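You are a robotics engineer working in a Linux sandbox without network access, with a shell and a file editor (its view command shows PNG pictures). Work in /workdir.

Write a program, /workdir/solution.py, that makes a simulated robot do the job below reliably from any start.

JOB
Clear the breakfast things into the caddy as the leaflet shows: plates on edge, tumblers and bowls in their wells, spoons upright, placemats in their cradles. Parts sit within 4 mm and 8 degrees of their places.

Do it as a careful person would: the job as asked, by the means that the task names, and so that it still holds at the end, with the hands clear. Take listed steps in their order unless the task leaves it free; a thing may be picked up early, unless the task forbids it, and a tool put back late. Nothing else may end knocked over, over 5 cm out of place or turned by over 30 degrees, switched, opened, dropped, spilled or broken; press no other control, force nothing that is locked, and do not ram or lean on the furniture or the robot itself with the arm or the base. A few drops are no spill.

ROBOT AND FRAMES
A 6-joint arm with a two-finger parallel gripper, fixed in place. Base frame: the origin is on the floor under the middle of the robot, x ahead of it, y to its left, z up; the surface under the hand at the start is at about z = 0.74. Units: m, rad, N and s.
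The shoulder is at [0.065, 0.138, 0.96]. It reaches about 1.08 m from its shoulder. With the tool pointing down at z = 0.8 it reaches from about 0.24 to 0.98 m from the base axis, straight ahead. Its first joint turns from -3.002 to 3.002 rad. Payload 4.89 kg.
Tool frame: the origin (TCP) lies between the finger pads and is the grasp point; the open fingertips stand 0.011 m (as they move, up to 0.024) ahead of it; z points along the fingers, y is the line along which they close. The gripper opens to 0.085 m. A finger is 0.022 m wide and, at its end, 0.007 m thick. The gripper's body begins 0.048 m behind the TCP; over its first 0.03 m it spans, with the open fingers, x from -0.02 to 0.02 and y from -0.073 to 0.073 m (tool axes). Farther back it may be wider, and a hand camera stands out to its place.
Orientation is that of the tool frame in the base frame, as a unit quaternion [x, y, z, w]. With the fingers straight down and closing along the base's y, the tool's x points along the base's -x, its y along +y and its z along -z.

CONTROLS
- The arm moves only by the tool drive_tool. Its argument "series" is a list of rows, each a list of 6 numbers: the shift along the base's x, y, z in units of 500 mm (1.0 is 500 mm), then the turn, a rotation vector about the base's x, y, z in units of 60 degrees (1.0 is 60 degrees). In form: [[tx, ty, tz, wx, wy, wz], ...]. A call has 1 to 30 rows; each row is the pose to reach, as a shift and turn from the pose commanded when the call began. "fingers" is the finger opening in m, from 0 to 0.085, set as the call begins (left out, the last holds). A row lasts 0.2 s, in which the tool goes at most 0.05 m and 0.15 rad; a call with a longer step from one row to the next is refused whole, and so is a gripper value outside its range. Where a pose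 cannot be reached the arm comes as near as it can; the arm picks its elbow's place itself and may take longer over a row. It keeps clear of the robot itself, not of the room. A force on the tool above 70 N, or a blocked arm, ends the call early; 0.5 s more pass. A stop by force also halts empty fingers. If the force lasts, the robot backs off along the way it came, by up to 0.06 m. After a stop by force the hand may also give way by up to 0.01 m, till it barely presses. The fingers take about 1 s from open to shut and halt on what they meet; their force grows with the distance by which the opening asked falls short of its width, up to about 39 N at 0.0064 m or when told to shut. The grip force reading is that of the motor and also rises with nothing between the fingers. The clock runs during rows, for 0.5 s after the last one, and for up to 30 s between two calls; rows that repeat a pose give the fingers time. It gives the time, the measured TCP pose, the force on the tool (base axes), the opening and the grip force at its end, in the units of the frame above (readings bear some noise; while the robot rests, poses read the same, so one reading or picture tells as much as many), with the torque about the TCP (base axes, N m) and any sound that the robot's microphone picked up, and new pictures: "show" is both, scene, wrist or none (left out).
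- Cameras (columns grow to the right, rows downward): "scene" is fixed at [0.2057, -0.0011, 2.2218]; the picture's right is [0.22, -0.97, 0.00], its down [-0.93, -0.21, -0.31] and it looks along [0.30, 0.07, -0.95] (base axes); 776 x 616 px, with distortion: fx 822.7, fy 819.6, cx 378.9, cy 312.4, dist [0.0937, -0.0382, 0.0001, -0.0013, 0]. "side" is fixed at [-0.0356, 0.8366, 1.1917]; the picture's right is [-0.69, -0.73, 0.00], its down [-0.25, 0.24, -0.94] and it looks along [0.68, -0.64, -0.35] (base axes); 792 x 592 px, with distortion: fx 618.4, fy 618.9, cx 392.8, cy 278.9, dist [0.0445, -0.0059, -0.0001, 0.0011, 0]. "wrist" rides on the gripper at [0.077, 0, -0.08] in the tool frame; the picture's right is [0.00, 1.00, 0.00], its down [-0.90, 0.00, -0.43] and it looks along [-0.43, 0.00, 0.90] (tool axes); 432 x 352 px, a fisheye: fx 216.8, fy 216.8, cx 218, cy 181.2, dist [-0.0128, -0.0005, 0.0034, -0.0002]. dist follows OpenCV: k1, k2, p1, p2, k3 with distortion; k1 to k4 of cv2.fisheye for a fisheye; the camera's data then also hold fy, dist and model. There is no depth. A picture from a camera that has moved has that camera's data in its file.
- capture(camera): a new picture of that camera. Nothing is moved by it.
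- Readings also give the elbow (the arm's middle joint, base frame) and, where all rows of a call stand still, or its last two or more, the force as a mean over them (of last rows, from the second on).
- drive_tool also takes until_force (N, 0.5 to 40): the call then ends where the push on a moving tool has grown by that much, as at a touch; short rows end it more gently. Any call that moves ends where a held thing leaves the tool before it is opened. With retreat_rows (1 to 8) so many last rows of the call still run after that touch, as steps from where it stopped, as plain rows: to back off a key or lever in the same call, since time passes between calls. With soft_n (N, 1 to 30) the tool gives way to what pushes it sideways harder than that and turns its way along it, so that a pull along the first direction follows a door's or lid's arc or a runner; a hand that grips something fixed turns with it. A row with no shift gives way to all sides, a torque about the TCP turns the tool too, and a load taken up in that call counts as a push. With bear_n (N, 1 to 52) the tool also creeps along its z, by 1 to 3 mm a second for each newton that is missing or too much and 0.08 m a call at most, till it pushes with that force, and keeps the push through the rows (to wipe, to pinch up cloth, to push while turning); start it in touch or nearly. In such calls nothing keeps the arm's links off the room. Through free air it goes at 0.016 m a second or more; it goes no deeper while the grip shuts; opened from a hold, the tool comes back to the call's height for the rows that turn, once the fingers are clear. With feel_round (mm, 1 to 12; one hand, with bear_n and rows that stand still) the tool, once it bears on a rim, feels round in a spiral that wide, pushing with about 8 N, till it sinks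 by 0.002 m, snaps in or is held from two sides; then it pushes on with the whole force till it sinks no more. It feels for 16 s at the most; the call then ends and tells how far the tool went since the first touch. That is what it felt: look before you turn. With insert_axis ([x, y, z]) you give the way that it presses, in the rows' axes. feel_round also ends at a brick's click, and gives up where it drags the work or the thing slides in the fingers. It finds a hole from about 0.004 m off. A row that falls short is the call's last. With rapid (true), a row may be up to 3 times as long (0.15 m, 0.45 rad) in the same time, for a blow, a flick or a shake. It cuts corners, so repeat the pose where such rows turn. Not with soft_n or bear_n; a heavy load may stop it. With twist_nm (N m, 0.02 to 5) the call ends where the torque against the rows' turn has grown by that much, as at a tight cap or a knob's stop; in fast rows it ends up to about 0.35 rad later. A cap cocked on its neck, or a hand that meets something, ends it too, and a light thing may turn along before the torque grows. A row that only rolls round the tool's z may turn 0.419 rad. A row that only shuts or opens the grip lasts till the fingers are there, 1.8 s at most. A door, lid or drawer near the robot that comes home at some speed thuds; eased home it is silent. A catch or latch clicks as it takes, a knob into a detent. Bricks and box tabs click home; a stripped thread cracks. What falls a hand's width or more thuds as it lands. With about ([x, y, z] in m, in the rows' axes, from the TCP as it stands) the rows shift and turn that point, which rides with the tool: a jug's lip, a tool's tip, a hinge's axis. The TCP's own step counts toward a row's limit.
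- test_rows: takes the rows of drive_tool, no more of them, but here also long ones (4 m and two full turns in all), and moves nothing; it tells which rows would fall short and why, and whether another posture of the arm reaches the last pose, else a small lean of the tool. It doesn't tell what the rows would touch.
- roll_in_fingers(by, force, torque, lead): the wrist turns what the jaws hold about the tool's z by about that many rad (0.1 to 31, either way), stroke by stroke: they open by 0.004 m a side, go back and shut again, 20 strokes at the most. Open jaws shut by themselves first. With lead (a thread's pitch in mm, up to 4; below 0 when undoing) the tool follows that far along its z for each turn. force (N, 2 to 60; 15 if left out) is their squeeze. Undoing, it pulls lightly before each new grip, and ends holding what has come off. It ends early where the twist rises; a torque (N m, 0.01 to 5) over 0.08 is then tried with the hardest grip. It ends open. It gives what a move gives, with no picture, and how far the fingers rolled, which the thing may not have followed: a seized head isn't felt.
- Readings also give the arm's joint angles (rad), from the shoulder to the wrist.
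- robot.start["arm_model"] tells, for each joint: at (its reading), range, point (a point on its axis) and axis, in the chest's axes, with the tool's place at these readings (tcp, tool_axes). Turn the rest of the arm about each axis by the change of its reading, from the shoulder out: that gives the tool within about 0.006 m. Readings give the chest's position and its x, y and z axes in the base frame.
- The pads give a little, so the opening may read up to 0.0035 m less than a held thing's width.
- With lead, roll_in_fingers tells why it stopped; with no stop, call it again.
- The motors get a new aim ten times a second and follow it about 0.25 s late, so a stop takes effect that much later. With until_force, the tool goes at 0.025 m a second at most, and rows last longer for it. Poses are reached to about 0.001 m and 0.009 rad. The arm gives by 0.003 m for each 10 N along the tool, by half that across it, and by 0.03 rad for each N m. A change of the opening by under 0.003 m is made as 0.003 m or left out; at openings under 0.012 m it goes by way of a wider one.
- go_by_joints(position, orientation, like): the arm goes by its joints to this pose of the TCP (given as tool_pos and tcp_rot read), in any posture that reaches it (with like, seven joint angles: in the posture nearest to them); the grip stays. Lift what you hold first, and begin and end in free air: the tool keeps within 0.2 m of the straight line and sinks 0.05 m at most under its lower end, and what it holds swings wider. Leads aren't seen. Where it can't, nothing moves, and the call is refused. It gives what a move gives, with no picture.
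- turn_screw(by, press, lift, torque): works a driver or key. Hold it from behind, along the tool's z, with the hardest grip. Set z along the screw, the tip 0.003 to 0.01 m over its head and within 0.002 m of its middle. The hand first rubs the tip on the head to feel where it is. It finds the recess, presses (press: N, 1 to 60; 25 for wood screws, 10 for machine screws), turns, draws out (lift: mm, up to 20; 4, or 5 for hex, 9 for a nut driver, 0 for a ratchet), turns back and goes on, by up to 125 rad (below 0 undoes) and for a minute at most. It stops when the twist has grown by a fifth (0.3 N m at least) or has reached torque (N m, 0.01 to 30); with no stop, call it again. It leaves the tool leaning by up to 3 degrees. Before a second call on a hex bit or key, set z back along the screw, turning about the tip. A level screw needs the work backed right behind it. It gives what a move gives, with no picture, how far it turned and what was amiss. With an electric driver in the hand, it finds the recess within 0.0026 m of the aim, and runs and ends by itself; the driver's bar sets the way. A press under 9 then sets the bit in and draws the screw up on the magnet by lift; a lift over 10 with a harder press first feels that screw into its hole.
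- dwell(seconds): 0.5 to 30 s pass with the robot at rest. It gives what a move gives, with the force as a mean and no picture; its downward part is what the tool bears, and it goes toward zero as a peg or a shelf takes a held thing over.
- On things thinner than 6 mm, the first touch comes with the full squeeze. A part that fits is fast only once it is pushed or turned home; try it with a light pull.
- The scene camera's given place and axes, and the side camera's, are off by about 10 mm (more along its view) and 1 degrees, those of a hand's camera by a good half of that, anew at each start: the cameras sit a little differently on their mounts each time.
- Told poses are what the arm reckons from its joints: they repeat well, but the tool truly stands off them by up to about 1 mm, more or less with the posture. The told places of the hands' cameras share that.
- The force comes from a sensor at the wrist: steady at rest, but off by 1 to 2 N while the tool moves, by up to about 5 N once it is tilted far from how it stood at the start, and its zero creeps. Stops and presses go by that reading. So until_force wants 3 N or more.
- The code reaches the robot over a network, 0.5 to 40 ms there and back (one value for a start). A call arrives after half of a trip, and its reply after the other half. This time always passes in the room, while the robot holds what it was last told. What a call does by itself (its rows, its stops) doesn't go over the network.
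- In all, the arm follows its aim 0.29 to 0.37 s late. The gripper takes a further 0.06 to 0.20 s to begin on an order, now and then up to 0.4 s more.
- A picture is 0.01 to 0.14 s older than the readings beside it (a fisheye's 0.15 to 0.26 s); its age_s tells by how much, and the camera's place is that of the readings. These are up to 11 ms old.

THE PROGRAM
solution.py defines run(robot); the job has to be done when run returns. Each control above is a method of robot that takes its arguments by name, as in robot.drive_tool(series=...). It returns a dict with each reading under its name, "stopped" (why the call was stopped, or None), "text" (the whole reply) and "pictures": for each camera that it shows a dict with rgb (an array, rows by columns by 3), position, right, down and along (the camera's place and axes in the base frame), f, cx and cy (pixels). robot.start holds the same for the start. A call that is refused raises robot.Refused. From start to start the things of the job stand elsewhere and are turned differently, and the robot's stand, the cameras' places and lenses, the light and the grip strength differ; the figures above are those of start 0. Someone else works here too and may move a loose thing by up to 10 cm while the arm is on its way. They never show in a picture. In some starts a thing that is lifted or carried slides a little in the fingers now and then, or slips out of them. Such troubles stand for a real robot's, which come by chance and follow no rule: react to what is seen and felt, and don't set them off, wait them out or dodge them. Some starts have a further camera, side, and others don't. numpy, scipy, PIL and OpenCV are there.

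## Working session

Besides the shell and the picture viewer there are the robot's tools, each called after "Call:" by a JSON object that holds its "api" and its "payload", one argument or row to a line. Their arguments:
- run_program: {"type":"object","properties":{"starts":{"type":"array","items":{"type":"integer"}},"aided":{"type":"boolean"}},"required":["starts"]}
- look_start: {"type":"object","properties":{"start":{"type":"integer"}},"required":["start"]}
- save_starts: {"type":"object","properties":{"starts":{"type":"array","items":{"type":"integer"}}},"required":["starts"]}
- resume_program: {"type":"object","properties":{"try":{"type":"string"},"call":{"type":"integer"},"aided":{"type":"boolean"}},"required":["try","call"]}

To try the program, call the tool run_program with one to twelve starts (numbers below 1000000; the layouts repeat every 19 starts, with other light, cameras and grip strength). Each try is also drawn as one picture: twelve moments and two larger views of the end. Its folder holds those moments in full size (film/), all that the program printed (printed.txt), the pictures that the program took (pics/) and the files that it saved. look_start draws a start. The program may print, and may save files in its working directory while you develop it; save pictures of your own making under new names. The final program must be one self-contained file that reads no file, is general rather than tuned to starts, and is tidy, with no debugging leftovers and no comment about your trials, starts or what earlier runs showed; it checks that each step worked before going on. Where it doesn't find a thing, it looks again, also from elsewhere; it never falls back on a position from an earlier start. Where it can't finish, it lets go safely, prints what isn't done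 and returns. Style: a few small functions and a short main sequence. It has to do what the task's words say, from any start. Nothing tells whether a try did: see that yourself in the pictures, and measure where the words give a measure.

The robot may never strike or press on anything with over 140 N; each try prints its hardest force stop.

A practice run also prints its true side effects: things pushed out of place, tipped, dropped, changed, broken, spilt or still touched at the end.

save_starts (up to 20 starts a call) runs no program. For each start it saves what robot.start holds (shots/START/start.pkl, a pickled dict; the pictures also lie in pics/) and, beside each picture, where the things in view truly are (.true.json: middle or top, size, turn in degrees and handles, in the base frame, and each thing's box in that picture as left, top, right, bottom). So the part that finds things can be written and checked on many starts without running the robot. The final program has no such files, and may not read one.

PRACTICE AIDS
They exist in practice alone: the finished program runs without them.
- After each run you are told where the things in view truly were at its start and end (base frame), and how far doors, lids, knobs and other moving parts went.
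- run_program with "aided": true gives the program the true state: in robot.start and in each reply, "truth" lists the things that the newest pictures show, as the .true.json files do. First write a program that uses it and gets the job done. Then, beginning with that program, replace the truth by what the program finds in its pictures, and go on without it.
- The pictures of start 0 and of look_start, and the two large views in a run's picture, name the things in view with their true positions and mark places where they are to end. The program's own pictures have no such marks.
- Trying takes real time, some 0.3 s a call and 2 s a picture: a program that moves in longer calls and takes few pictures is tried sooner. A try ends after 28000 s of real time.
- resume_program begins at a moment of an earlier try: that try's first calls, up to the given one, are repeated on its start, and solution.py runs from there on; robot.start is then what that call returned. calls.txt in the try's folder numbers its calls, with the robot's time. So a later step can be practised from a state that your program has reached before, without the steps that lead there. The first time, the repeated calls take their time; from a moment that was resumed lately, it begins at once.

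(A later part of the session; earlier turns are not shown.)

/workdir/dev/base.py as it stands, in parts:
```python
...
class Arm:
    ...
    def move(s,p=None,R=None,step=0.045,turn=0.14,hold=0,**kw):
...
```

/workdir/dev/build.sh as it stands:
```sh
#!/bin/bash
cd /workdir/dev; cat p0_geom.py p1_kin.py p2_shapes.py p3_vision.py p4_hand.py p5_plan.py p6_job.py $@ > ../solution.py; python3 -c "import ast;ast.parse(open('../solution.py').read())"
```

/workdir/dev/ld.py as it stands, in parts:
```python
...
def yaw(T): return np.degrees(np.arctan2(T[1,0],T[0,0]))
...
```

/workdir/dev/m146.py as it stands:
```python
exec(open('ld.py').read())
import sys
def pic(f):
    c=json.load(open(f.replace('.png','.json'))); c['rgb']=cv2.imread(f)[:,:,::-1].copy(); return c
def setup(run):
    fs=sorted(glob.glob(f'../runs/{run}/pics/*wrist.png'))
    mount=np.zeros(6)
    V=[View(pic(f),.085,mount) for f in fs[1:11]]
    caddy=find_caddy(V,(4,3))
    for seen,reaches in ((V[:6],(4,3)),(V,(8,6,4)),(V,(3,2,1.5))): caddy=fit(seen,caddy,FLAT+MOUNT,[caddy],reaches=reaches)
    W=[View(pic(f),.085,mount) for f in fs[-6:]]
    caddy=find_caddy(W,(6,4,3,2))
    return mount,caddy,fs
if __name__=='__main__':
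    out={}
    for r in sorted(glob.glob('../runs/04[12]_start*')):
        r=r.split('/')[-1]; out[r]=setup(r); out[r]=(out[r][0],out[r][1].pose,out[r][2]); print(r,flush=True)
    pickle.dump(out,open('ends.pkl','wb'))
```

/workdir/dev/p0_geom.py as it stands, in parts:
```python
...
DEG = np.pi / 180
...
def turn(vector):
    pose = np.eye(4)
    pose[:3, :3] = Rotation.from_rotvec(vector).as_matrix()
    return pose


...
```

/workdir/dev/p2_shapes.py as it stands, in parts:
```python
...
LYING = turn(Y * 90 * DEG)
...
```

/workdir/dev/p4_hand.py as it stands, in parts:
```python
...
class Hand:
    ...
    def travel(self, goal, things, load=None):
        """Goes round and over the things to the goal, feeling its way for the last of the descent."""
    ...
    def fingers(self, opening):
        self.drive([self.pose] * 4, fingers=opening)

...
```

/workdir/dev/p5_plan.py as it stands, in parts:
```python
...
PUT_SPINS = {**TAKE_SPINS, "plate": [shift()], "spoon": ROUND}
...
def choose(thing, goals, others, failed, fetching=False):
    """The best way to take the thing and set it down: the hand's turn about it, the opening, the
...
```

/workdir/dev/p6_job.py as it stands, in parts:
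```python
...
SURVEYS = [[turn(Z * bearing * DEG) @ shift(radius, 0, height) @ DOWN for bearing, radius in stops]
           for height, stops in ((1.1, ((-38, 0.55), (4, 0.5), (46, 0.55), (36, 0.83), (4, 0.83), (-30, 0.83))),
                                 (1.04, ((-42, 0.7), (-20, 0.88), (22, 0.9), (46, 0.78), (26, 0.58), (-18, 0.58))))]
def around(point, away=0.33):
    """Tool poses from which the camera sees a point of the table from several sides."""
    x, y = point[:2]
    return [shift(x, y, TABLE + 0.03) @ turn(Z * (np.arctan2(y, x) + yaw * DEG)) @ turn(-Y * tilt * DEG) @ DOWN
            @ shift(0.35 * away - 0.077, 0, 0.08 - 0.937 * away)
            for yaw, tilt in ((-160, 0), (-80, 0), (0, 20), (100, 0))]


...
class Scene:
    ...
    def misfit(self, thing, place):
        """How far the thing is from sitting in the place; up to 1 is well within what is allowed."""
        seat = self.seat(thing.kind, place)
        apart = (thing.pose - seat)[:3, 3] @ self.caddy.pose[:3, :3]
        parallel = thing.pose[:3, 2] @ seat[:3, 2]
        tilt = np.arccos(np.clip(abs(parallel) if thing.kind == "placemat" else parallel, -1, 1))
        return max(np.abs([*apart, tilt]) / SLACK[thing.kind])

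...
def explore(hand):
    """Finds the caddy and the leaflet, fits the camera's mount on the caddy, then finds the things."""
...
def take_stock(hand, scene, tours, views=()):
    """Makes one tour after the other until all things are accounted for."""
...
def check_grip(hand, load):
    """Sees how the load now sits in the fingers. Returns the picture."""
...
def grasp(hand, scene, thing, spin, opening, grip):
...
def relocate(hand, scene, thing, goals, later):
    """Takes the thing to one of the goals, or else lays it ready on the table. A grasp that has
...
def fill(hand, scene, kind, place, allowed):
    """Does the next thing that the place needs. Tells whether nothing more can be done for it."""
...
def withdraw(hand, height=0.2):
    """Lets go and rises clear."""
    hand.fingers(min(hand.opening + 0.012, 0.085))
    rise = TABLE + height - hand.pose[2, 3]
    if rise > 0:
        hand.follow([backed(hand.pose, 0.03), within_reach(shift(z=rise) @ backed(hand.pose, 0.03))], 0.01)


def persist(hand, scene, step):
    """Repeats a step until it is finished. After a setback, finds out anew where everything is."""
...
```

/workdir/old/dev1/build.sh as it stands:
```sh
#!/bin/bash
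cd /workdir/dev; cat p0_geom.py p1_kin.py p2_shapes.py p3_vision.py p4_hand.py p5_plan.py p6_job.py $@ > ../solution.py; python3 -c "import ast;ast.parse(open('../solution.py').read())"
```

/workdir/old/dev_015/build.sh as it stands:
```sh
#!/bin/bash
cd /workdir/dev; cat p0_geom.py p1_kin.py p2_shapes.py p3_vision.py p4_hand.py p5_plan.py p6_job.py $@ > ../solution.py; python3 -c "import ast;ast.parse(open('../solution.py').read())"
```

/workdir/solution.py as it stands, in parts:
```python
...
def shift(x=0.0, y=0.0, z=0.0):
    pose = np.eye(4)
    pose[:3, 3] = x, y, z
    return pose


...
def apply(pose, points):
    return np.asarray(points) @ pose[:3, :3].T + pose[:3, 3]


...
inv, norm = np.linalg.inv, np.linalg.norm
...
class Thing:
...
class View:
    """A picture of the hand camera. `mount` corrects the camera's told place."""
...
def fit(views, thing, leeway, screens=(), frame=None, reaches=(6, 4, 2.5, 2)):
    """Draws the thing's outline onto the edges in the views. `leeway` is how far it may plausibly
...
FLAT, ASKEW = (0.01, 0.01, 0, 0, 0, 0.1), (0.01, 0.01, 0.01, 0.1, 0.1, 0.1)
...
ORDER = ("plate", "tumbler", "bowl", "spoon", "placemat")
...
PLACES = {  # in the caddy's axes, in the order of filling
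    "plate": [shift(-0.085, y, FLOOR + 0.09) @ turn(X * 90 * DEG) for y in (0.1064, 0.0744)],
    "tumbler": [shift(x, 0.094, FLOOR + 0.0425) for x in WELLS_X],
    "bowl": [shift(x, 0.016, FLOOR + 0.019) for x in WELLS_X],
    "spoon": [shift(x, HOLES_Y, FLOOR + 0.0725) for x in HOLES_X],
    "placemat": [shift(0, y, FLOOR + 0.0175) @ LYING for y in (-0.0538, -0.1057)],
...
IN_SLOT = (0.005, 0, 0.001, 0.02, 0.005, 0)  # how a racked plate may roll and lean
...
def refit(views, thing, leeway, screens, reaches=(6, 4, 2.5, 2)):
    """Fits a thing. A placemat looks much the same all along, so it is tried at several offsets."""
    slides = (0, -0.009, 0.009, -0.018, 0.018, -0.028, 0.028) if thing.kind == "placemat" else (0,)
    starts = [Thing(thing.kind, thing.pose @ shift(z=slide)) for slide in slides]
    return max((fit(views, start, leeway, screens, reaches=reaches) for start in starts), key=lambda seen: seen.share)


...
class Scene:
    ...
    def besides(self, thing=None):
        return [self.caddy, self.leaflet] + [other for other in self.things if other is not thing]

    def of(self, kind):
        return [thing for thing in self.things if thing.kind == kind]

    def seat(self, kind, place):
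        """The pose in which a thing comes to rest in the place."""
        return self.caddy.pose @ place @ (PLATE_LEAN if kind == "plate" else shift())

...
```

View /workdir/v/f047.png

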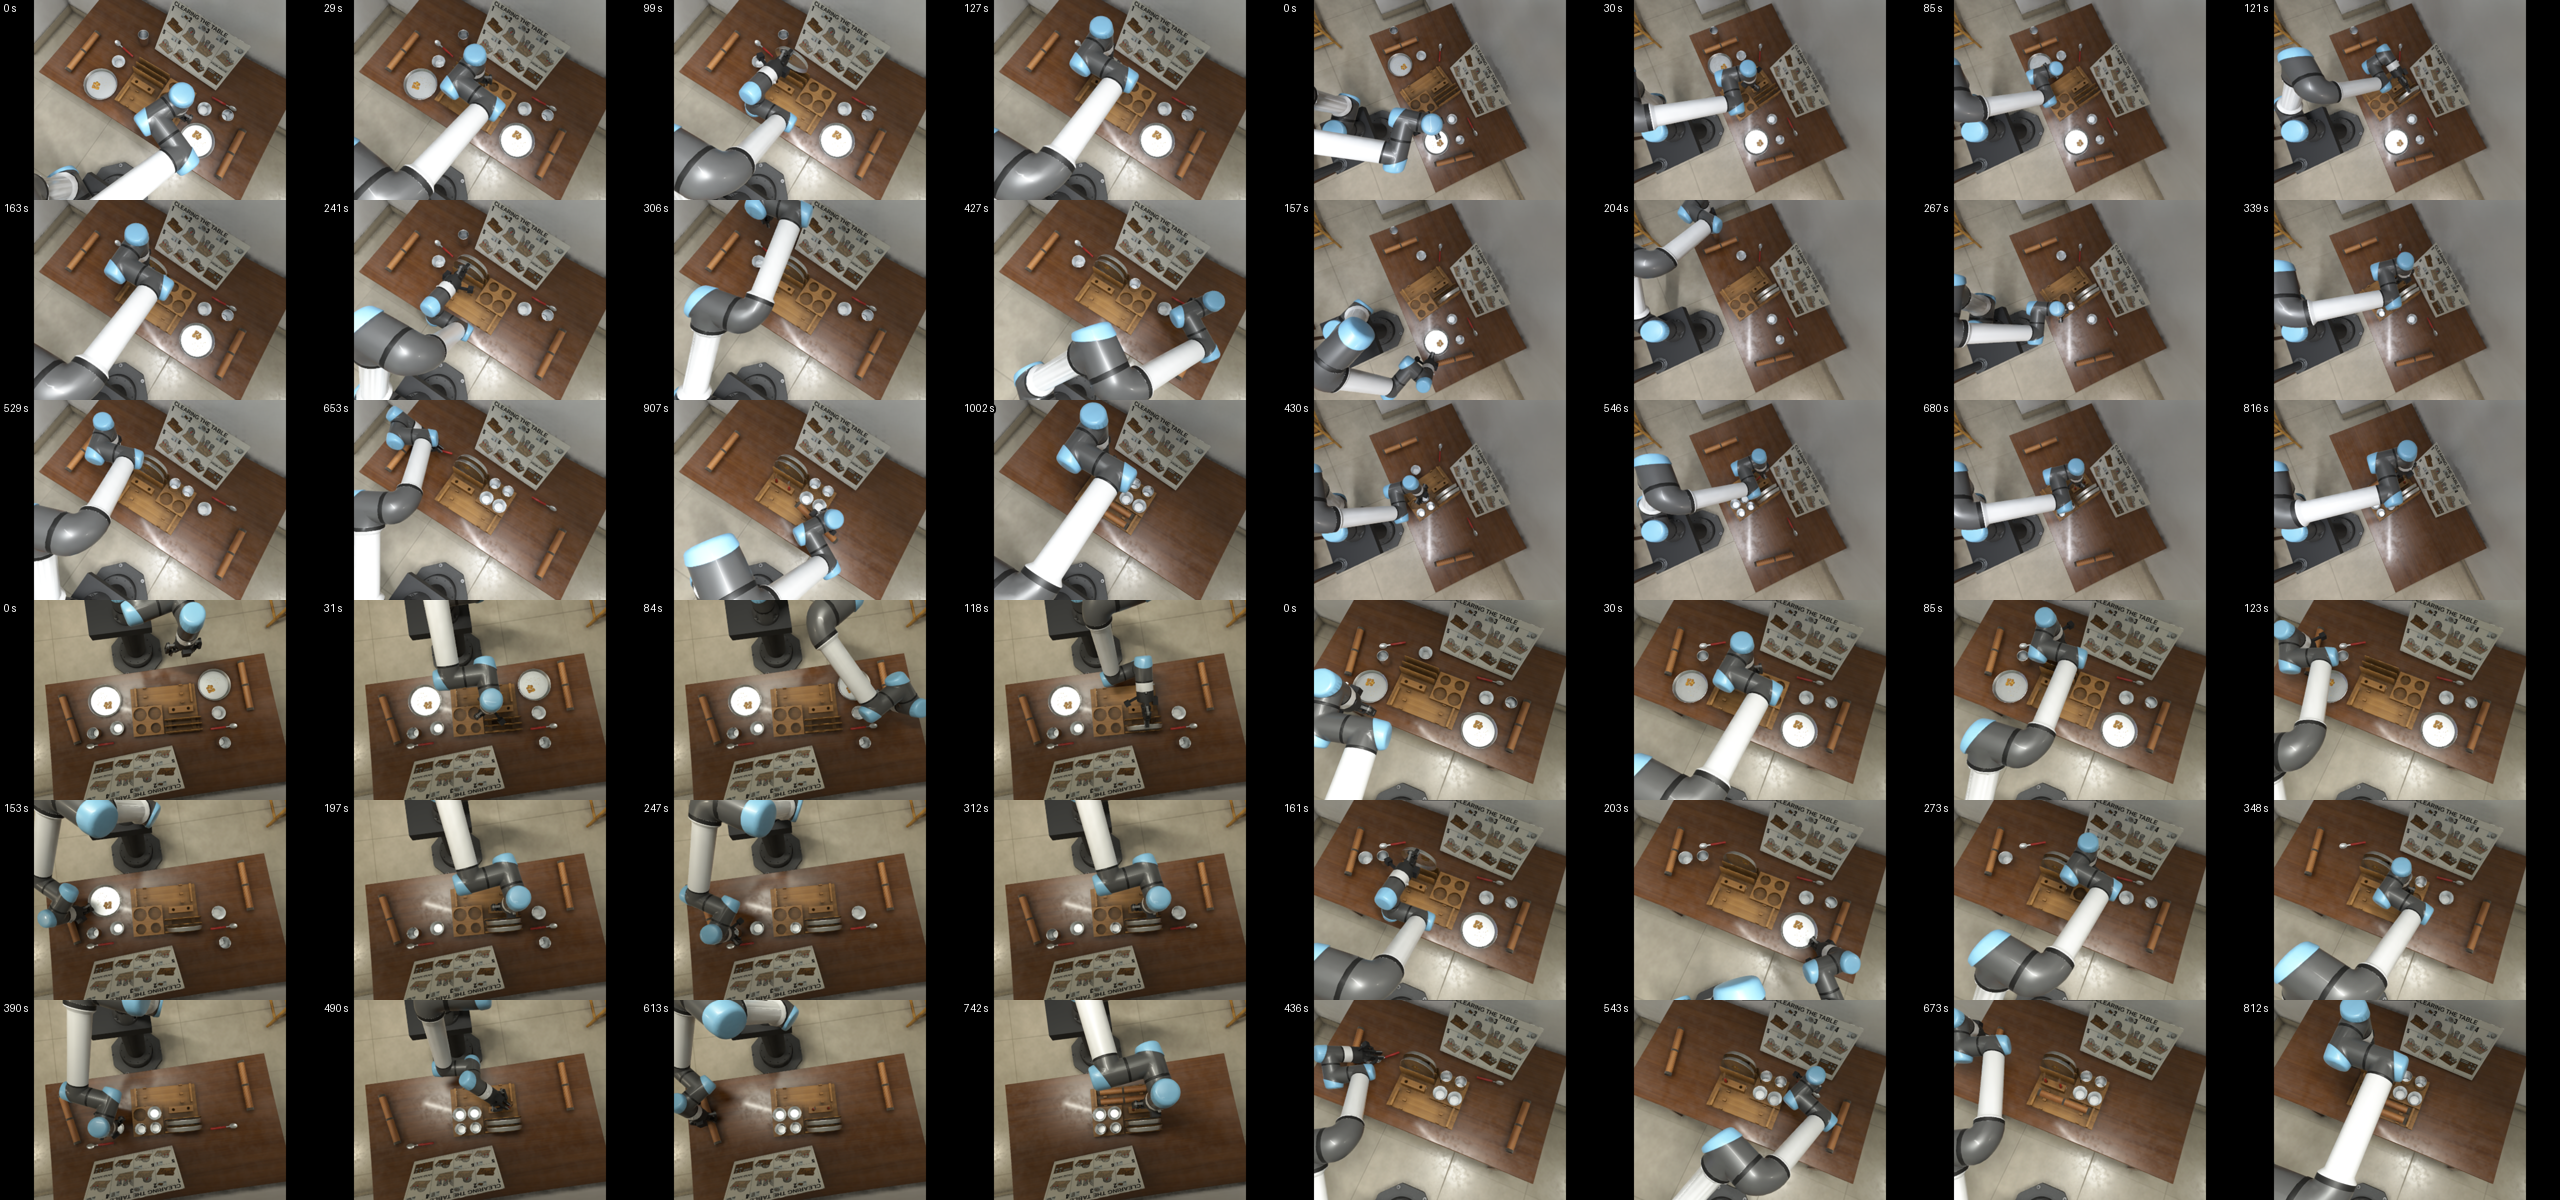

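```bash
cd /workdir/dev; cat > pm.py <<'EOF'
__name__='x'
exec(open('m146.py').read())
for r in sys.argv[1:]:
    mount,caddy,fs=setup(r)
    sc=Scene(caddy,Thing('leaflet',shift(2,0,0))); sc.things=[Thing(k,sc.seat(k,p)) for k in ORDER for p in PLACES[k]]
    W=[View(pic(f),.085,mount) for f in fs[-6:]]; C=caddy.pose; o=r+' caddy %s %.2f'%((1000*C[:2,3]).round(1),yaw(C))
    for t,p in zip(sc.of('plate'),PLACES['plate']):
        s=max((fit(W[-2:],st,IN_SLOT,sc.besides(t),st.pose) for st in [Thing('plate',t.pose@shift(x)) for x in (0,-.003,.003)]),key=lambda s:s.share)
        d=1000*(apply(inv(C),s.pose[:3,3])-p[:3,3]); o+=' | plate %s %.1f'%(d.round(1),norm(d))
    for t in sc.of('placemat'):
        s=refit(W[:4],t,FLAT,sc.besides(t)); d=1000*(s.pose-t.pose)[:3,3]@C[:3,:3]; o+=' | mat %s'%d[:2].round(1)
    print(o,flush=True)
EOF
python3 pm.py 047_start147 047_start148 047_start149 047_start150 047_start151 047_start165; cmp ../solution.py ../old/solution_047.py && echo unchanged
```

```text
047_start147 caddy [657.6  69.6] -90.26 | plate [ 0.4  3.3 -0. ] 3.3 | plate [ 0.5  3.7 -0. ] 3.7 | mat [-1.4  1.9] | mat [1.9 0. ]
047_start148 caddy [707.1  79.6] -94.64 | plate [-0.7  3.8 -0. ] 3.9 | plate [ 0.9  3.8 -0. ] 3.9 | mat [-2.2  0.4] | mat [-0.4 -0.2]
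047_start149 caddy [605.7 122.4] -91.91 | plate [-0.6  2.9  0. ] 3.0 | plate [ 0.6  3.2 -0. ] 3.3 | mat [-0.6  1.6] | mat [ 0.6 -0.3]
047_start150 caddy [625.9  40.9] -169.19 | plate [0.3 2.7 0. ] 2.7 | plate [0.8 2.7 0. ] 2.8 | mat [-1.4  0.7] | mat [-1.4  0.2]
047_start151 caddy [622.7 130.7] -93.21 | plate [ 0.7  3.6 -0. ] 3.7 | plate [ 1.2  3.9 -0. ] 4.1 | mat [-0.3  1.4] | mat [-0.4 -0.6]
047_start165 caddy [757.4  70.2] -90.09 | plate [-0.2  3.5 -0. ] 3.5 | plate [ 0.3  3.3 -0. ] 3.3 | mat [-3.3  1.5] | mat [-0.7  1.1]
unchanged
```

Call:
{"api": "run_program", "payload": {
  "starts": [152,153,154,155,156,158]
}}

```text
start 152: the program ran to its end; ended at 659 s after 282 calls; force stops 0; side effects: none; picture: runs/048_start152/film.png
truly, at the start (base frame, m): clearing caddy middle [0.636, 0.168, 0.784], turned 175.0 degrees; breakfast plate middle [0.582, 0.428, 0.75], turned -86.0 degrees; steel curry bowl middle [0.924, 0.411, 0.759], turned 92.0 degrees; steel tumbler middle [0.727, 0.485, 0.782], turned -95.0 degrees; breakfast spoon middle [0.838, 0.447, 0.746], turned 76.0 degrees; rolled placemat middle [0.709, 0.597, 0.757], turned -6.0 degrees; breakfast plate middle [0.551, -0.155, 0.75], turned -119.0 degrees; steel curry bowl middle [0.734, -0.141, 0.759], turned -106.0 degrees; steel tumbler middle [0.816, -0.04, 0.782], turned -40.0 degrees; breakfast spoon middle [0.836, -0.219, 0.746], turned -101.0 degrees; rolled placemat middle [0.628, -0.357, 0.757], turned 10.0 degrees
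truly, at the end (base frame, m): clearing caddy middle [0.636, 0.168, 0.784], turned 175.0 degrees; breakfast plate middle [0.715, 0.084, 0.841], turned -177.0 degrees; steel curry bowl middle [0.576, 0.159, 0.771], turned 27.0 degrees; steel tumbler middle [0.493, 0.086, 0.794], turned -99.0 degrees; breakfast spoon middle [0.68, 0.158, 0.824], turned -86.0 degrees; rolled placemat middle [0.642, 0.22, 0.769], turned -5.0 degrees; breakfast plate middle [0.712, 0.052, 0.841], turned -170.0 degrees; steel curry bowl middle [0.498, 0.165, 0.771], turned -108.0 degrees; steel tumbler middle [0.57, 0.08, 0.794], turned -45.0 degrees; breakfast spoon middle [0.76, 0.151, 0.824], turned -86.0 degrees; rolled placemat middle [0.646, 0.273, 0.769], turned -5.0 degrees; leaflet middle [0.998, 0.002, 0.873], turned -85.0 degrees

start 153: the program ran to its end; ended at 706 s after 312 calls; force stops 0; side effects: none; picture: runs/048_start153/film.png
truly, at the start (base frame, m): clearing caddy middle [0.641, 0.028, 0.784], turned -90.0 degrees; breakfast plate middle [0.561, 0.326, 0.75], turned -89.0 degrees; steel curry bowl middle [0.725, 0.28, 0.759], turned -84.0 degrees; steel tumbler middle [0.572, 0.569, 0.782], turned -26.0 degrees; breakfast spoon middle [0.945, 0.208, 0.746], turned 71.0 degrees; rolled placemat middle [0.615, 0.47, 0.757], turned 0.0 degrees; breakfast plate middle [0.575, -0.285, 0.75], turned -20.0 degrees; steel curry bowl middle [0.735, -0.235, 0.759], turned -90.0 degrees; steel tumbler middle [0.749, -0.356, 0.782], turned -95.0 degrees; breakfast spoon middle [0.815, -0.296, 0.746], turned -94.0 degrees; rolled placemat middle [0.739, -0.453, 0.757], turned -7.0 degrees
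truly, at the end (base frame, m): clearing caddy middle [0.641, 0.028, 0.784], turned -90.0 degrees; breakfast plate middle [0.749, 0.113, 0.842], turned -90.0 degrees; steel curry bowl middle [0.657, -0.03, 0.771], turned -26.0 degrees; steel tumbler middle [0.736, -0.029, 0.794], turned -26.0 degrees; breakfast spoon middle [0.647, 0.151, 0.824], turned 10.0 degrees; rolled placemat middle [0.534, 0.027, 0.769], turned -89.0 degrees; breakfast plate middle [0.717, 0.113, 0.841], turned 90.0 degrees; steel curry bowl middle [0.658, -0.109, 0.771], turned -91.0 degrees; steel tumbler middle [0.736, -0.108, 0.794], turned -96.0 degrees; breakfast spoon middle [0.646, 0.073, 0.824], turned 73.0 degrees; rolled placemat middle [0.588, 0.028, 0.769], turned 91.0 degrees

start 154: the program ran to its end; ended at 827 s after 375 calls; force stops 0; side effects: none; picture: runs/048_start154/film.png
truly, at the start (base frame, m): clearing caddy middle [0.635, 0.035, 0.784], turned -89.0 degrees; breakfast plate middle [0.572, 0.329, 0.75], turned -90.0 degrees; steel curry bowl middle [0.914, 0.113, 0.759], turned 147.0 degrees; steel tumbler middle [0.877, 0.294, 0.782], turned -168.0 degrees; breakfast spoon middle [0.753, 0.343, 0.746], turned 112.0 degrees; rolled placemat middle [0.73, 0.512, 0.757], turned 6.0 degrees; breakfast plate middle [0.575, -0.285, 0.75], turned -20.0 degrees; steel curry bowl middle [0.735, -0.235, 0.759], turned -90.0 degrees; steel tumbler middle [0.744, -0.356, 0.782], turned -87.0 degrees; breakfast spoon middle [0.821, -0.201, 0.746], turned -75.0 degrees; rolled placemat middle [0.653, -0.433, 0.757], turned 0.0 degrees
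truly, at the end (base frame, m): clearing caddy middle [0.635, 0.036, 0.784], turned -89.0 degrees; breakfast plate middle [0.742, 0.123, 0.841], turned -89.0 degrees; steel curry bowl middle [0.653, -0.021, 0.771], turned 143.0 degrees; steel tumbler middle [0.731, -0.022, 0.794], turned -165.0 degrees; breakfast spoon middle [0.639, 0.16, 0.824], turned 10.0 degrees; rolled placemat middle [0.53, 0.033, 0.769], turned 91.0 degrees; breakfast plate middle [0.71, 0.122, 0.842], turned -90.0 degrees; steel curry bowl middle [0.654, -0.101, 0.771], turned -93.0 degrees; steel tumbler middle [0.733, -0.099, 0.794], turned -93.0 degrees; breakfast spoon middle [0.643, 0.081, 0.824], turned -2.0 degrees; rolled placemat middle [0.582, 0.035, 0.769], turned 91.0 degrees
Looking again: the bowl has been moved
Looking again: the tumbler has been moved
Looking again: the fingers did not get hold of the plate

start 155: the program ran to its end; ended at 878 s after 372 calls; force stops 0; side effects: none; picture: runs/048_start155/film.png
truly, at the start (base frame, m): clearing caddy middle [0.723, 0.024, 0.784], turned -91.0 degrees; breakfast plate middle [0.657, 0.325, 0.75], turned -83.0 degrees; steel curry bowl middle [0.825, 0.315, 0.759], turned -34.0 degrees; steel tumbler middle [0.916, 0.191, 0.782], turned -162.0 degrees; breakfast spoon middle [1.023, 0.259, 0.746], turned 105.0 degrees; rolled placemat middle [0.805, 0.513, 0.757], turned -6.0 degrees; breakfast plate middle [0.675, -0.285, 0.75], turned -20.0 degrees; steel curry bowl middle [0.839, -0.214, 0.759], turned -86.0 degrees; steel tumbler middle [0.841, -0.371, 0.782], turned -104.0 degrees; breakfast spoon middle [0.933, -0.259, 0.746], turned -110.0 degrees; rolled placemat middle [0.755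, -0.482, 0.757], turned 14.0 degrees
truly, at the end (base frame, m): clearing caddy middle [0.724, 0.024, 0.784], turned -91.0 degrees; breakfast plate middle [0.834, 0.105, 0.841], turned -86.0 degrees; steel curry bowl middle [0.74, -0.034, 0.771], turned -38.0 degrees; steel tumbler middle [0.818, -0.035, 0.794], turned 139.0 degrees; breakfast spoon middle [0.732, 0.148, 0.824], turned 8.0 degrees; rolled placemat middle [0.617, 0.026, 0.769], turned -91.0 degrees; breakfast plate middle [0.802, 0.108, 0.841], turned 85.0 degrees; steel curry bowl middle [0.739, -0.113, 0.771], turned -100.0 degrees; steel tumbler middle [0.815, -0.114, 0.794], turned -104.0 degrees; breakfast spoon middle [0.73, 0.068, 0.824], turned 1.0 degrees; rolled placemat middle [0.671, 0.026, 0.769], turned 89.0 degrees
Looking again: the fingers did not get hold of the plate

start 156: the program ran to its end; ended at 847 s after 387 calls; force stops 0; side effects: none; picture: runs/048_start156/film.png
truly, at the start (base frame, m): clearing caddy middle [0.71, 0.182, 0.784], turned -90.0 degrees; breakfast plate middle [0.636, 0.469, 0.75], turned -89.0 degrees; steel curry bowl middle [0.95, 0.258, 0.759], turned 8.0 degrees; steel tumbler middle [0.607, 0.711, 0.782], turned 129.0 degrees; breakfast spoon middle [0.955, 0.448, 0.746], turned 71.0 degrees; rolled placemat middle [0.648, 0.622, 0.757], turned 1.0 degrees; breakfast plate middle [0.625, -0.135, 0.75], turned -20.0 degrees; steel curry bowl middle [0.795, -0.088, 0.759], turned -88.0 degrees; steel tumbler middle [0.784, -0.199, 0.782], turned -95.0 degrees; breakfast spoon middle [0.881, -0.133, 0.746], turned -92.0 degrees; rolled placemat middle [0.708, -0.312, 0.757], turned 4.0 degrees
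truly, at the end (base frame, m): clearing caddy middle [0.711, 0.182, 0.784], turned -90.0 degrees; breakfast plate middle [0.819, 0.267, 0.841], turned -89.0 degrees; steel curry bowl middle [0.727, 0.125, 0.771], turned -26.0 degrees; steel tumbler middle [0.805, 0.125, 0.794], turned 141.0 degrees; breakfast spoon middle [0.717, 0.306, 0.824], turned 9.0 degrees; rolled placemat middle [0.605, 0.181, 0.769], turned 90.0 degrees; breakfast plate middle [0.788, 0.269, 0.841], turned 86.0 degrees; steel curry bowl middle [0.727, 0.046, 0.771], turned -88.0 degrees; steel tumbler middle [0.805, 0.048, 0.794], turned -94.0 degrees; breakfast spoon middle [0.718, 0.226, 0.824], turned 8.0 degrees; rolled placemat middle [0.657, 0.183, 0.769], turned 90.0 degrees
Looking again: the bowl has been moved
Looking again: the bowl has been moved
Looking again: the tumbler is not where it was

start 158: the program ran to its end; ended at 1252 s after 507 calls; force stops 0; side effects: cl mat0 on the floor; picture: runs/048_start158/film.png
truly, at the start (base frame, m): clearing caddy middle [0.7, -0.016, 0.784], turned -89.0 degrees; breakfast plate middle [0.597, 0.28, 0.75], turned -2.0 degrees; steel curry bowl middle [0.749, 0.226, 0.759], turned -102.0 degrees; steel tumbler middle [1.008, 0.216, 0.782], turned -84.0 degrees; breakfast spoon middle [0.884, 0.285, 0.746], turned 82.0 degrees; rolled placemat middle [0.715, 0.446, 0.757], turned 3.0 degrees; breakfast plate middle [0.625, -0.335, 0.75], turned -20.0 degrees; steel curry bowl middle [0.899, -0.052, 0.759], turned 80.0 degrees; steel tumbler middle [0.793, -0.363, 0.782], turned -100.0 degrees; breakfast spoon middle [0.869, -0.308, 0.746], turned -95.0 degrees; rolled placemat middle [0.662, -0.514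, 0.757], turned -4.0 degrees
truly, at the end (base frame, m): clearing caddy middle [0.7, -0.016, 0.784], turned -89.0 degrees; breakfast plate middle [0.809, 0.071, 0.841], turned 67.0 degrees; steel curry bowl middle [0.717, -0.153, 0.771], turned -103.0 degrees; steel tumbler middle [0.795, -0.074, 0.794], turned -68.0 degrees; breakfast spoon middle [0.706, 0.108, 0.824], turned 9.0 degrees; rolled placemat middle [0.216, 0.211, 0.017], turned -79.0 degrees; breakfast plate middle [0.777, 0.07, 0.841], turned -87.0 degrees; steel curry bowl middle [0.717, -0.073, 0.771], turned 63.0 degrees; steel tumbler middle [0.795, -0.151, 0.794], turned -103.0 degrees; breakfast spoon middle [0.708, 0.03, 0.824], turned 7.0 degrees; rolled placemat middle [0.646, -0.016, 0.769], turned 92.0 degrees
Looking again: stopped in row 5: the held thing left the tool; the commanded pose is now the measured one
Looking again: the fingers did not get hold of the plate
Looking again: stopped in row 10: the held thing left the tool; the commanded pose is now the measured one
Not done: a placemat is not in its place
```

View /workdir/runs/048_start158/film.png

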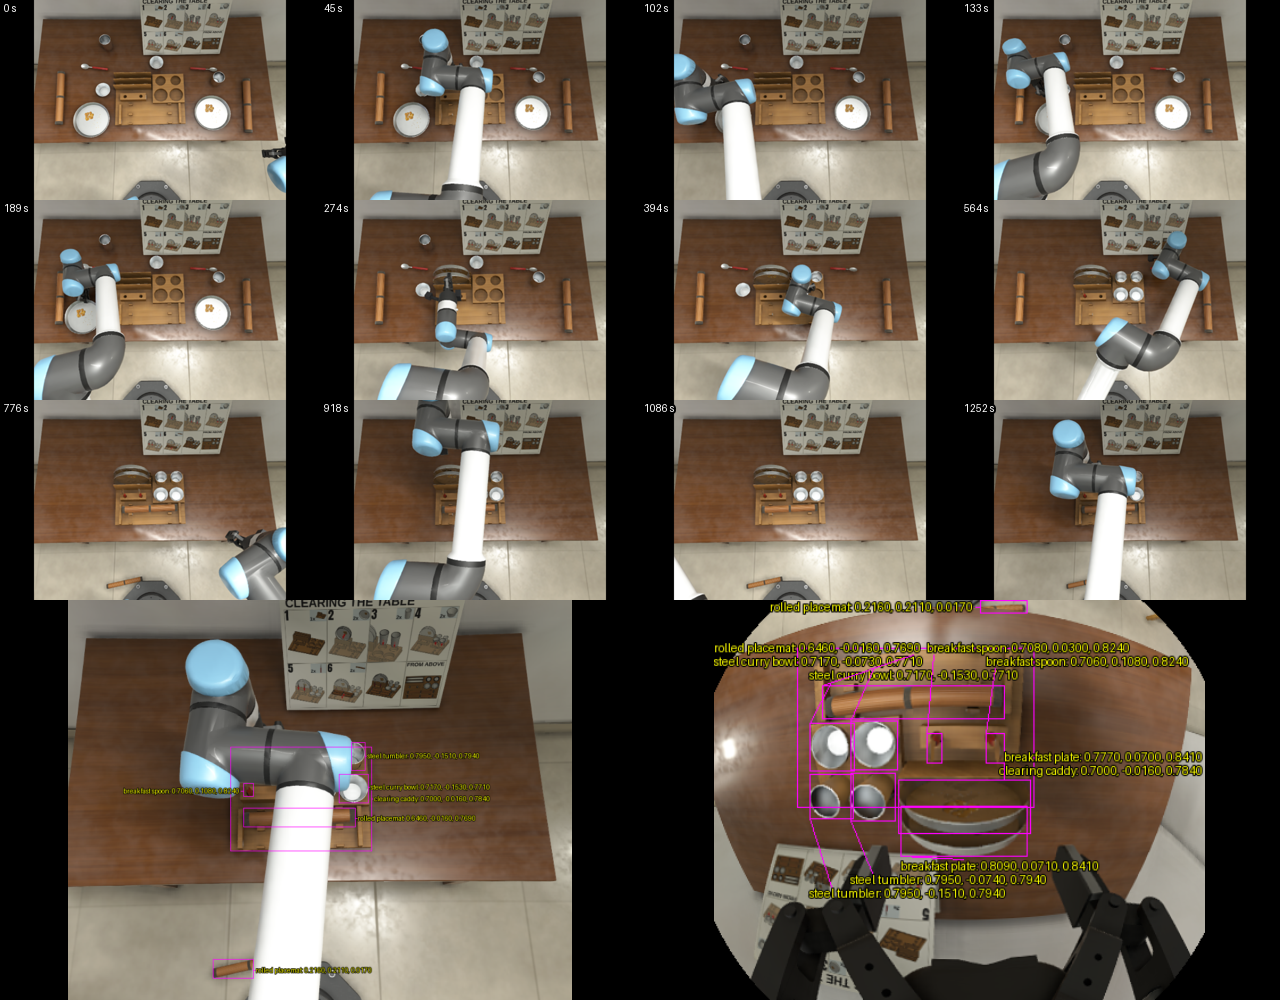

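```bash
cd /workdir; cat > dev/calls.sh <<'EOF'
#!/bin/bash
awk '{d=$2-p; p=$2; printf "%s:%s ", $1, ($4=="capture"?"C":sprintf("%.1f",d)); if(NR%25==0) printf "\n[%s] ", $2}' /workdir/runs/$1/calls.txt
EOF
chmod +x dev/calls.sh; dev/calls.sh 048_start158; ls runs/048_start158/pics | grep -c wrist.png
```

```text
1:2.1 2:C 3:3.1 4:C 5:3.1 6:C 7:2.7 8:C 9:3.8 10:C 11:3.7 12:C 13:9.5 14:C 15:3.3 16:C 17:3.5 18:C 19:4.0 20:C 21:5.5 22:C 23:1.1 24:C 25:25.4 
[71.1] 26:3.3 27:2.6 28:1.4 29:C 30:1.1 31:4.4 32:1.8 33:1.2 34:C 35:2.8 36:1.4 37:1.8 38:3.6 39:2.9 40:2.4 41:C 42:3.3 43:C 44:3.4 45:C 46:4.0 47:C 48:5.2 49:C 50:1.1 
[119.1] 51:C 52:6.8 53:3.3 54:2.8 55:1.4 56:C 57:1.0 58:3.6 59:1.4 60:1.8 61:4.7 62:3.0 63:2.3 64:C 65:3.3 66:C 67:3.5 68:C 69:4.1 70:C 71:5.3 72:C 73:1.1 74:C 75:6.7 
[175.2] 76:3.7 77:2.6 78:1.4 79:C 80:1.3 81:4.4 82:2.0 83:1.2 84:C 85:7.4 86:C 87:1.0 88:6.6 89:6.6 90:2.4 91:1.9 92:1.6 93:C 94:4.3 95:2.2 96:C 97:1.1 98:C 99:1.6 100:C 
[228.6] 101:1.1 102:C 103:3.2 104:3.1 105:2.6 106:1.4 107:C 108:1.3 109:4.4 110:2.0 111:1.2 112:C 113:8.0 114:2.6 115:C 116:1.1 117:6.6 118:6.6 119:2.6 120:1.6 121:1.6 122:C 123:4.3 124:2.4 125:C 
[286.5] 126:1.1 127:C 128:2.4 129:3.2 130:1.5 131:C 132:1.1 133:4.4 134:2.2 135:1.2 136:C 137:7.1 138:1.2 139:C 140:1.1 141:6.3 142:1.8 143:2.0 144:C 145:2.3 146:5.1 147:1.6 148:C 149:1.5 150:4.4 
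[338.0] 151:2.0 152:1.2 153:C 154:4.6 155:1.2 156:C 157:1.1 158:6.4 159:1.8 160:2.0 161:C 162:2.3 163:3.7 164:1.8 165:1.9 166:C 167:1.3 168:4.4 169:1.8 170:1.2 171:C 172:5.2 173:4.0 174:C 175:1.1 
[387.1] 176:6.4 177:2.1 178:2.0 179:C 180:2.1 181:4.7 182:1.8 183:1.4 184:C 185:1.3 186:4.4 187:2.0 188:1.2 189:C 190:7.2 191:1.6 192:C 193:1.1 194:6.5 195:2.0 196:2.0 197:C 198:5.8 199:5.1 200:2.6 
[450.4] 201:1.4 202:C 203:1.3 204:4.4 205:1.8 206:1.2 207:C 208:3.6 209:C 210:1.1 211:6.7 212:2.8 213:1.6 214:2.0 215:C 216:1.5 217:2.5 218:3.4 219:1.4 220:C 221:1.2 222:4.4 223:2.0 224:1.2 225:C 
[496.0] 226:7.9 227:1.9 228:C 229:1.1 230:6.6 231:2.8 232:1.6 233:2.0 234:C 235:1.4 236:4.1 237:1.2 238:1.6 239:3.5 240:2.4 241:2.0 242:1.6 243:2.0 244:C 245:4.0 246:C 247:6.5 248:3.8 249:2.7 250:1.4 
[558.3] 251:C 252:1.4 253:4.4 254:2.0 255:1.2 256:C 257:3.1 258:C 259:1.2 260:6.6 261:2.8 262:1.8 263:2.0 264:C 265:1.6 266:2.4 267:3.5 268:1.4 269:C 270:1.2 271:4.4 272:2.0 273:1.2 274:C 275:8.1 
[610.7] 276:4.2 277:C 278:1.1 279:6.6 280:2.9 281:1.6 282:2.0 283:C 284:1.5 285:4.0 286:1.3 287:1.6 288:3.4 289:2.0 290:4.0 291:1.8 292:1.8 293:C 294:4.1 295:C 296:1.5 297:4.2 298:2.4 299:2.0 300:C 
[664.8] 301:1.2 302:4.4 303:2.0 304:1.2 305:C 306:7.2 307:6.3 308:C 309:1.1 310:6.9 311:1.7 312:2.0 313:C 314:1.6 315:4.3 316:2.4 317:1.9 318:C 319:1.2 320:4.4 321:2.0 322:1.2 323:C 324:7.1 325:3.9 
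[728.9] 326:1.4 327:2.3 328:3.6 329:2.5 330:2.4 331:C 332:3.3 333:C 334:3.5 335:C 336:4.1 337:C 338:5.2 339:C 340:1.1 341:C 342:17.7 343:C 344:3.5 345:C 346:3.5 347:C 348:3.3 349:C 350:3.8 
[790.2] 351:C 352:3.7 353:C 354:4.6 355:C 356:1.1 357:C 358:21.8 359:C 360:2.9 361:C 362:4.9 363:C 364:3.5 365:C 366:3.3 367:C 368:3.9 369:C 370:3.9 371:C 372:1.1 373:C 374:25.4 375:C 
[870.5] 376:3.3 377:C 378:3.6 379:C 380:4.1 381:C 382:5.4 383:C 384:1.1 385:C 386:15.4 387:C 388:3.5 389:C 390:3.5 391:C 392:3.3 393:C 394:3.8 395:C 396:3.7 397:C 398:5.4 399:C 400:1.1 
[927.9] 401:C 402:19.7 403:C 404:3.1 405:C 406:4.7 407:C 408:3.5 409:C 410:3.3 411:C 412:3.9 413:C 414:4.6 415:C 416:1.1 417:C 418:24.5 419:C 420:3.3 421:C 422:3.5 423:C 424:4.1 425:C 
[1007.6] 426:5.4 427:C 428:1.1 429:C 430:16.3 431:C 432:3.5 433:C 434:3.5 435:C 436:3.3 437:C 438:3.8 439:C 440:3.8 441:C 442:5.5 443:C 444:1.1 445:C 446:19.0 447:C 448:2.9 449:C 450:5.6 
[1082.6] 451:C 452:3.5 453:C 454:3.4 455:C 456:4.7 457:C 458:5.7 459:C 460:1.1 461:C 462:24.6 463:C 464:3.3 465:C 466:3.5 467:C 468:4.1 469:C 470:5.4 471:C 472:1.1 473:C 474:15.4 475:C 
[1158.5] 476:3.5 477:C 478:3.5 479:C 480:3.3 481:C 482:3.8 483:C 484:3.7 485:C 486:5.3 487:C 488:1.1 489:C 490:20.0 491:C 492:2.9 493:C 494:4.9 495:C 496:3.6 497:C 498:3.3 499:C 500:4.0 
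[1221.9] 501:C 502:5.7 503:C 504:1.1 505:C 506:19.9 507:2.8 172
```

```bash
cd /workdir/dev; cat > matdrop.py <<'EOF'


def run(robot):
    hand = Hand(robot)
    scene = explore(hand)
    back, front = PLACES["placemat"]
    persist(hand, scene, lambda attempt: fill(hand, scene, "placemat", back, 1.5))
    C = scene.caddy.pose

    def say(tag):
        r = robot.capture(camera="scene")
        out = []
        for t in r["truth"]:
            if t["name"] == "rolled placemat":
                p = apply(inv(C), t["centre"])
                if norm(p - back[:3, 3]) > 0.006:
                    out.append("%s yaw %d" % ((1000 * p).round().astype(int), (t["yaw"] - np.degrees(np.arctan2(C[1, 0], C[0, 0])) + 90) % 180 - 90))
        print("Not", tag, out)

    def step(x, y, z, yaw):
        free = [t for t in scene.of("placemat") if scene.misfit(t, back) > 3] or scene.of("placemat")
        if not free:
            return True
        thing = free[0]
        others = scene.besides(thing)
        goals = [scene.caddy.pose @ shift(x, y, z) @ turn(Z * yaw * DEG) @ LYING @ spin for spin in PUT_SPINS["placemat"]]
        plan = choose(thing, goals, others, scene.failed) or choose(thing, goals, others, [], True)
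        if not plan:
            return not relocate(hand, scene, thing, [], others)
        spin, opening, grip, goal = plan
        scene.busy = thing
        grasp(hand, scene, thing, spin, opening, grip)
        load = Thing("placemat", inv(grip))
        scene.things.remove(thing)
        hand.move(shift(z=0.011) @ hand.pose, pace=0.006)
        check_grip(hand, load)
        hand.travel(goal @ inv(load.pose), scene.besides(), load)
        hand.fingers(0.05)
        thing.pose = goal
        withdraw(hand)
        robot.dwell(seconds=4)
        say("%d %d yaw %d n%d:" % (1000 * x, 1000 * y, yaw, len(scene.things) - 7))
        scene.doubt = goal[:3, 3]
        return True

    rng = np.random.default_rng(int(1e7 * abs(hand.mount[0])))
    for i in rng.permutation(len(TRIALS)):
        if scene.doubt is not None:
            take_stock(hand, scene, [around(scene.doubt), SURVEYS[0]])
        if not scene.of("placemat"):
            break
        persist(hand, scene, lambda _: step(*TRIALS[i]))
EOF
cat > trials.py <<'EOF'
TRIALS = [(x, -0.1057 - 0.0257 * x / 0.34, 0.0705, 0) for x in (-0.27, -0.23, -0.19, -0.16, -0.13, -0.09, -0.05)]
EOF
sed -i 's/import collections; print(dict(collections.Counter(_S.get(.said., \[\]))))/import collections; print("\\n".join("%s x%d" % i for i in collections.Counter(_S.get("said", [])).items()))/' harness.py; ./build.sh matdrop.py trials.py harness.py; tail -5 harness.py | cut -c1-160
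```

```text
        for l in open('trace.txt'):
            if l.startswith(('Look', 'Not')): _S.setdefault('said', []).append(l[:90].strip())
        import collections; print("\n".join("%s x%d" % i for i in collections.Counter(_S.get("said", [])).items()))
        _pk.dump(p.log, open('log.pkl', 'wb'))
_wrap(None, 'check_rack', lambda r, hand, scene: print('  gauged', [(1000 * min((((t.pose - scene.seat('plate', p))[:3, 3] @ scene.caddy.pose[:3, :3]) for p in 
```

Call:
{"api": "run_program", "payload": {
  "starts": [6,25],
  "aided": true
}}

```text
start 6: the program ran to its end; ended at 197 s after 83 calls; force stops 0; side effects: none; picture: runs/049_start6/film.png
truly, at the start (base frame, m): clearing caddy middle [0.7, -0.016, 0.784], turned -89.0 degrees; breakfast plate middle [0.597, 0.28, 0.75], turned -2.0 degrees; steel curry bowl middle [0.749, 0.226, 0.759], turned -102.0 degrees; steel tumbler middle [1.008, 0.216, 0.782], turned -84.0 degrees; breakfast spoon middle [0.884, 0.285, 0.746], turned 82.0 degrees; rolled placemat middle [0.715, 0.446, 0.757], turned 3.0 degrees; breakfast plate middle [0.625, -0.335, 0.75], turned -20.0 degrees; steel curry bowl middle [0.899, -0.052, 0.759], turned 80.0 degrees; steel tumbler middle [0.793, -0.363, 0.782], turned -100.0 degrees; breakfast spoon middle [0.869, -0.308, 0.746], turned -95.0 degrees; rolled placemat middle [0.662, -0.514, 0.757], turned -4.0 degrees
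truly, at the end (base frame, m): clearing caddy middle [0.7, -0.016, 0.784], turned -89.0 degrees; breakfast plate middle [0.597, 0.28, 0.75], turned -2.0 degrees; steel curry bowl middle [0.749, 0.226, 0.759], turned -102.0 degrees; steel tumbler middle [1.008, 0.216, 0.782], turned -84.0 degrees; breakfast spoon middle [0.884, 0.285, 0.746], turned 82.0 degrees; rolled placemat middle [0.607, 0.178, 0.786], turned 91.0 degrees; breakfast plate middle [0.625, -0.335, 0.75], turned -20.0 degrees; steel curry bowl middle [0.899, -0.052, 0.759], turned 80.0 degrees; steel tumbler middle [0.793, -0.363, 0.782], turned -100.0 degrees; breakfast spoon middle [0.869, -0.308, 0.746], turned -95.0 degrees; rolled placemat middle [0.647, -0.016, 0.77], turned 91.0 degrees
Not -190 -91 yaw 0 n2: ['[-195  -91   46] yaw 0'] x1

start 25: the program ran to its end; ended at 696 s after 267 calls; force stops 0; side effects: none; picture: runs/049_start25/film.png
truly, at the start (base frame, m): clearing caddy middle [0.7, -0.016, 0.784], turned -89.0 degrees; breakfast plate middle [0.597, 0.28, 0.75], turned -2.0 degrees; steel curry bowl middle [0.749, 0.226, 0.759], turned -102.0 degrees; steel tumbler middle [1.008, 0.216, 0.782], turned -84.0 degrees; breakfast spoon middle [0.884, 0.285, 0.746], turned 82.0 degrees; rolled placemat middle [0.715, 0.446, 0.757], turned 3.0 degrees; breakfast plate middle [0.625, -0.335, 0.75], turned -20.0 degrees; steel curry bowl middle [0.899, -0.052, 0.759], turned 80.0 degrees; steel tumbler middle [0.793, -0.363, 0.782], turned -100.0 degrees; breakfast spoon middle [0.869, -0.308, 0.746], turned -95.0 degrees; rolled placemat middle [0.662, -0.514, 0.757], turned -4.0 degrees
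truly, at the end (base frame, m): clearing caddy middle [0.7, -0.016, 0.784], turned -89.0 degrees; breakfast plate middle [0.592, 0.342, 0.75], turned -2.0 degrees; steel curry bowl middle [0.749, 0.226, 0.759], turned -102.0 degrees; steel tumbler middle [1.008, 0.216, 0.782], turned -84.0 degrees; breakfast spoon middle [0.884, 0.285, 0.746], turned 82.0 degrees; rolled placemat middle [0.587, 0.284, 0.774], turned 81.0 degrees; breakfast plate middle [0.625, -0.335, 0.75], turned -20.0 degrees; steel curry bowl middle [0.899, -0.052, 0.759], turned 80.0 degrees; steel tumbler middle [0.793, -0.363, 0.782], turned -100.0 degrees; breakfast spoon middle [0.869, -0.308, 0.746], turned -95.0 degrees; rolled placemat middle [0.615, 0.22, 0.783], turned 81.0 degrees
Not -90 -98 yaw 0 n2: ['[ -88 -100   46] yaw 0'] x1
Not -130 -95 yaw 0 n2: ['[-127 -101   51] yaw -1'] x1
Not -270 -85 yaw 0 n2: ['[-275  -83   45] yaw 0'] x1
Not -50 -101 yaw 0 n2: ['[ -48 -107   44] yaw 0'] x1
Not -160 -93 yaw 0 n2: ['[-166  -84   52] yaw 0'] x1
Not -190 -91 yaw 0 n2: ['[-195  -93   46] yaw 1'] x1
Looking again: stopped in row 5: the held thing left the tool; the commanded pose is now t x1
Not -230 -88 yaw 0 n2: ['[-301 -111   34] yaw -9', '[-237  -83   43] yaw -9'] x1
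```

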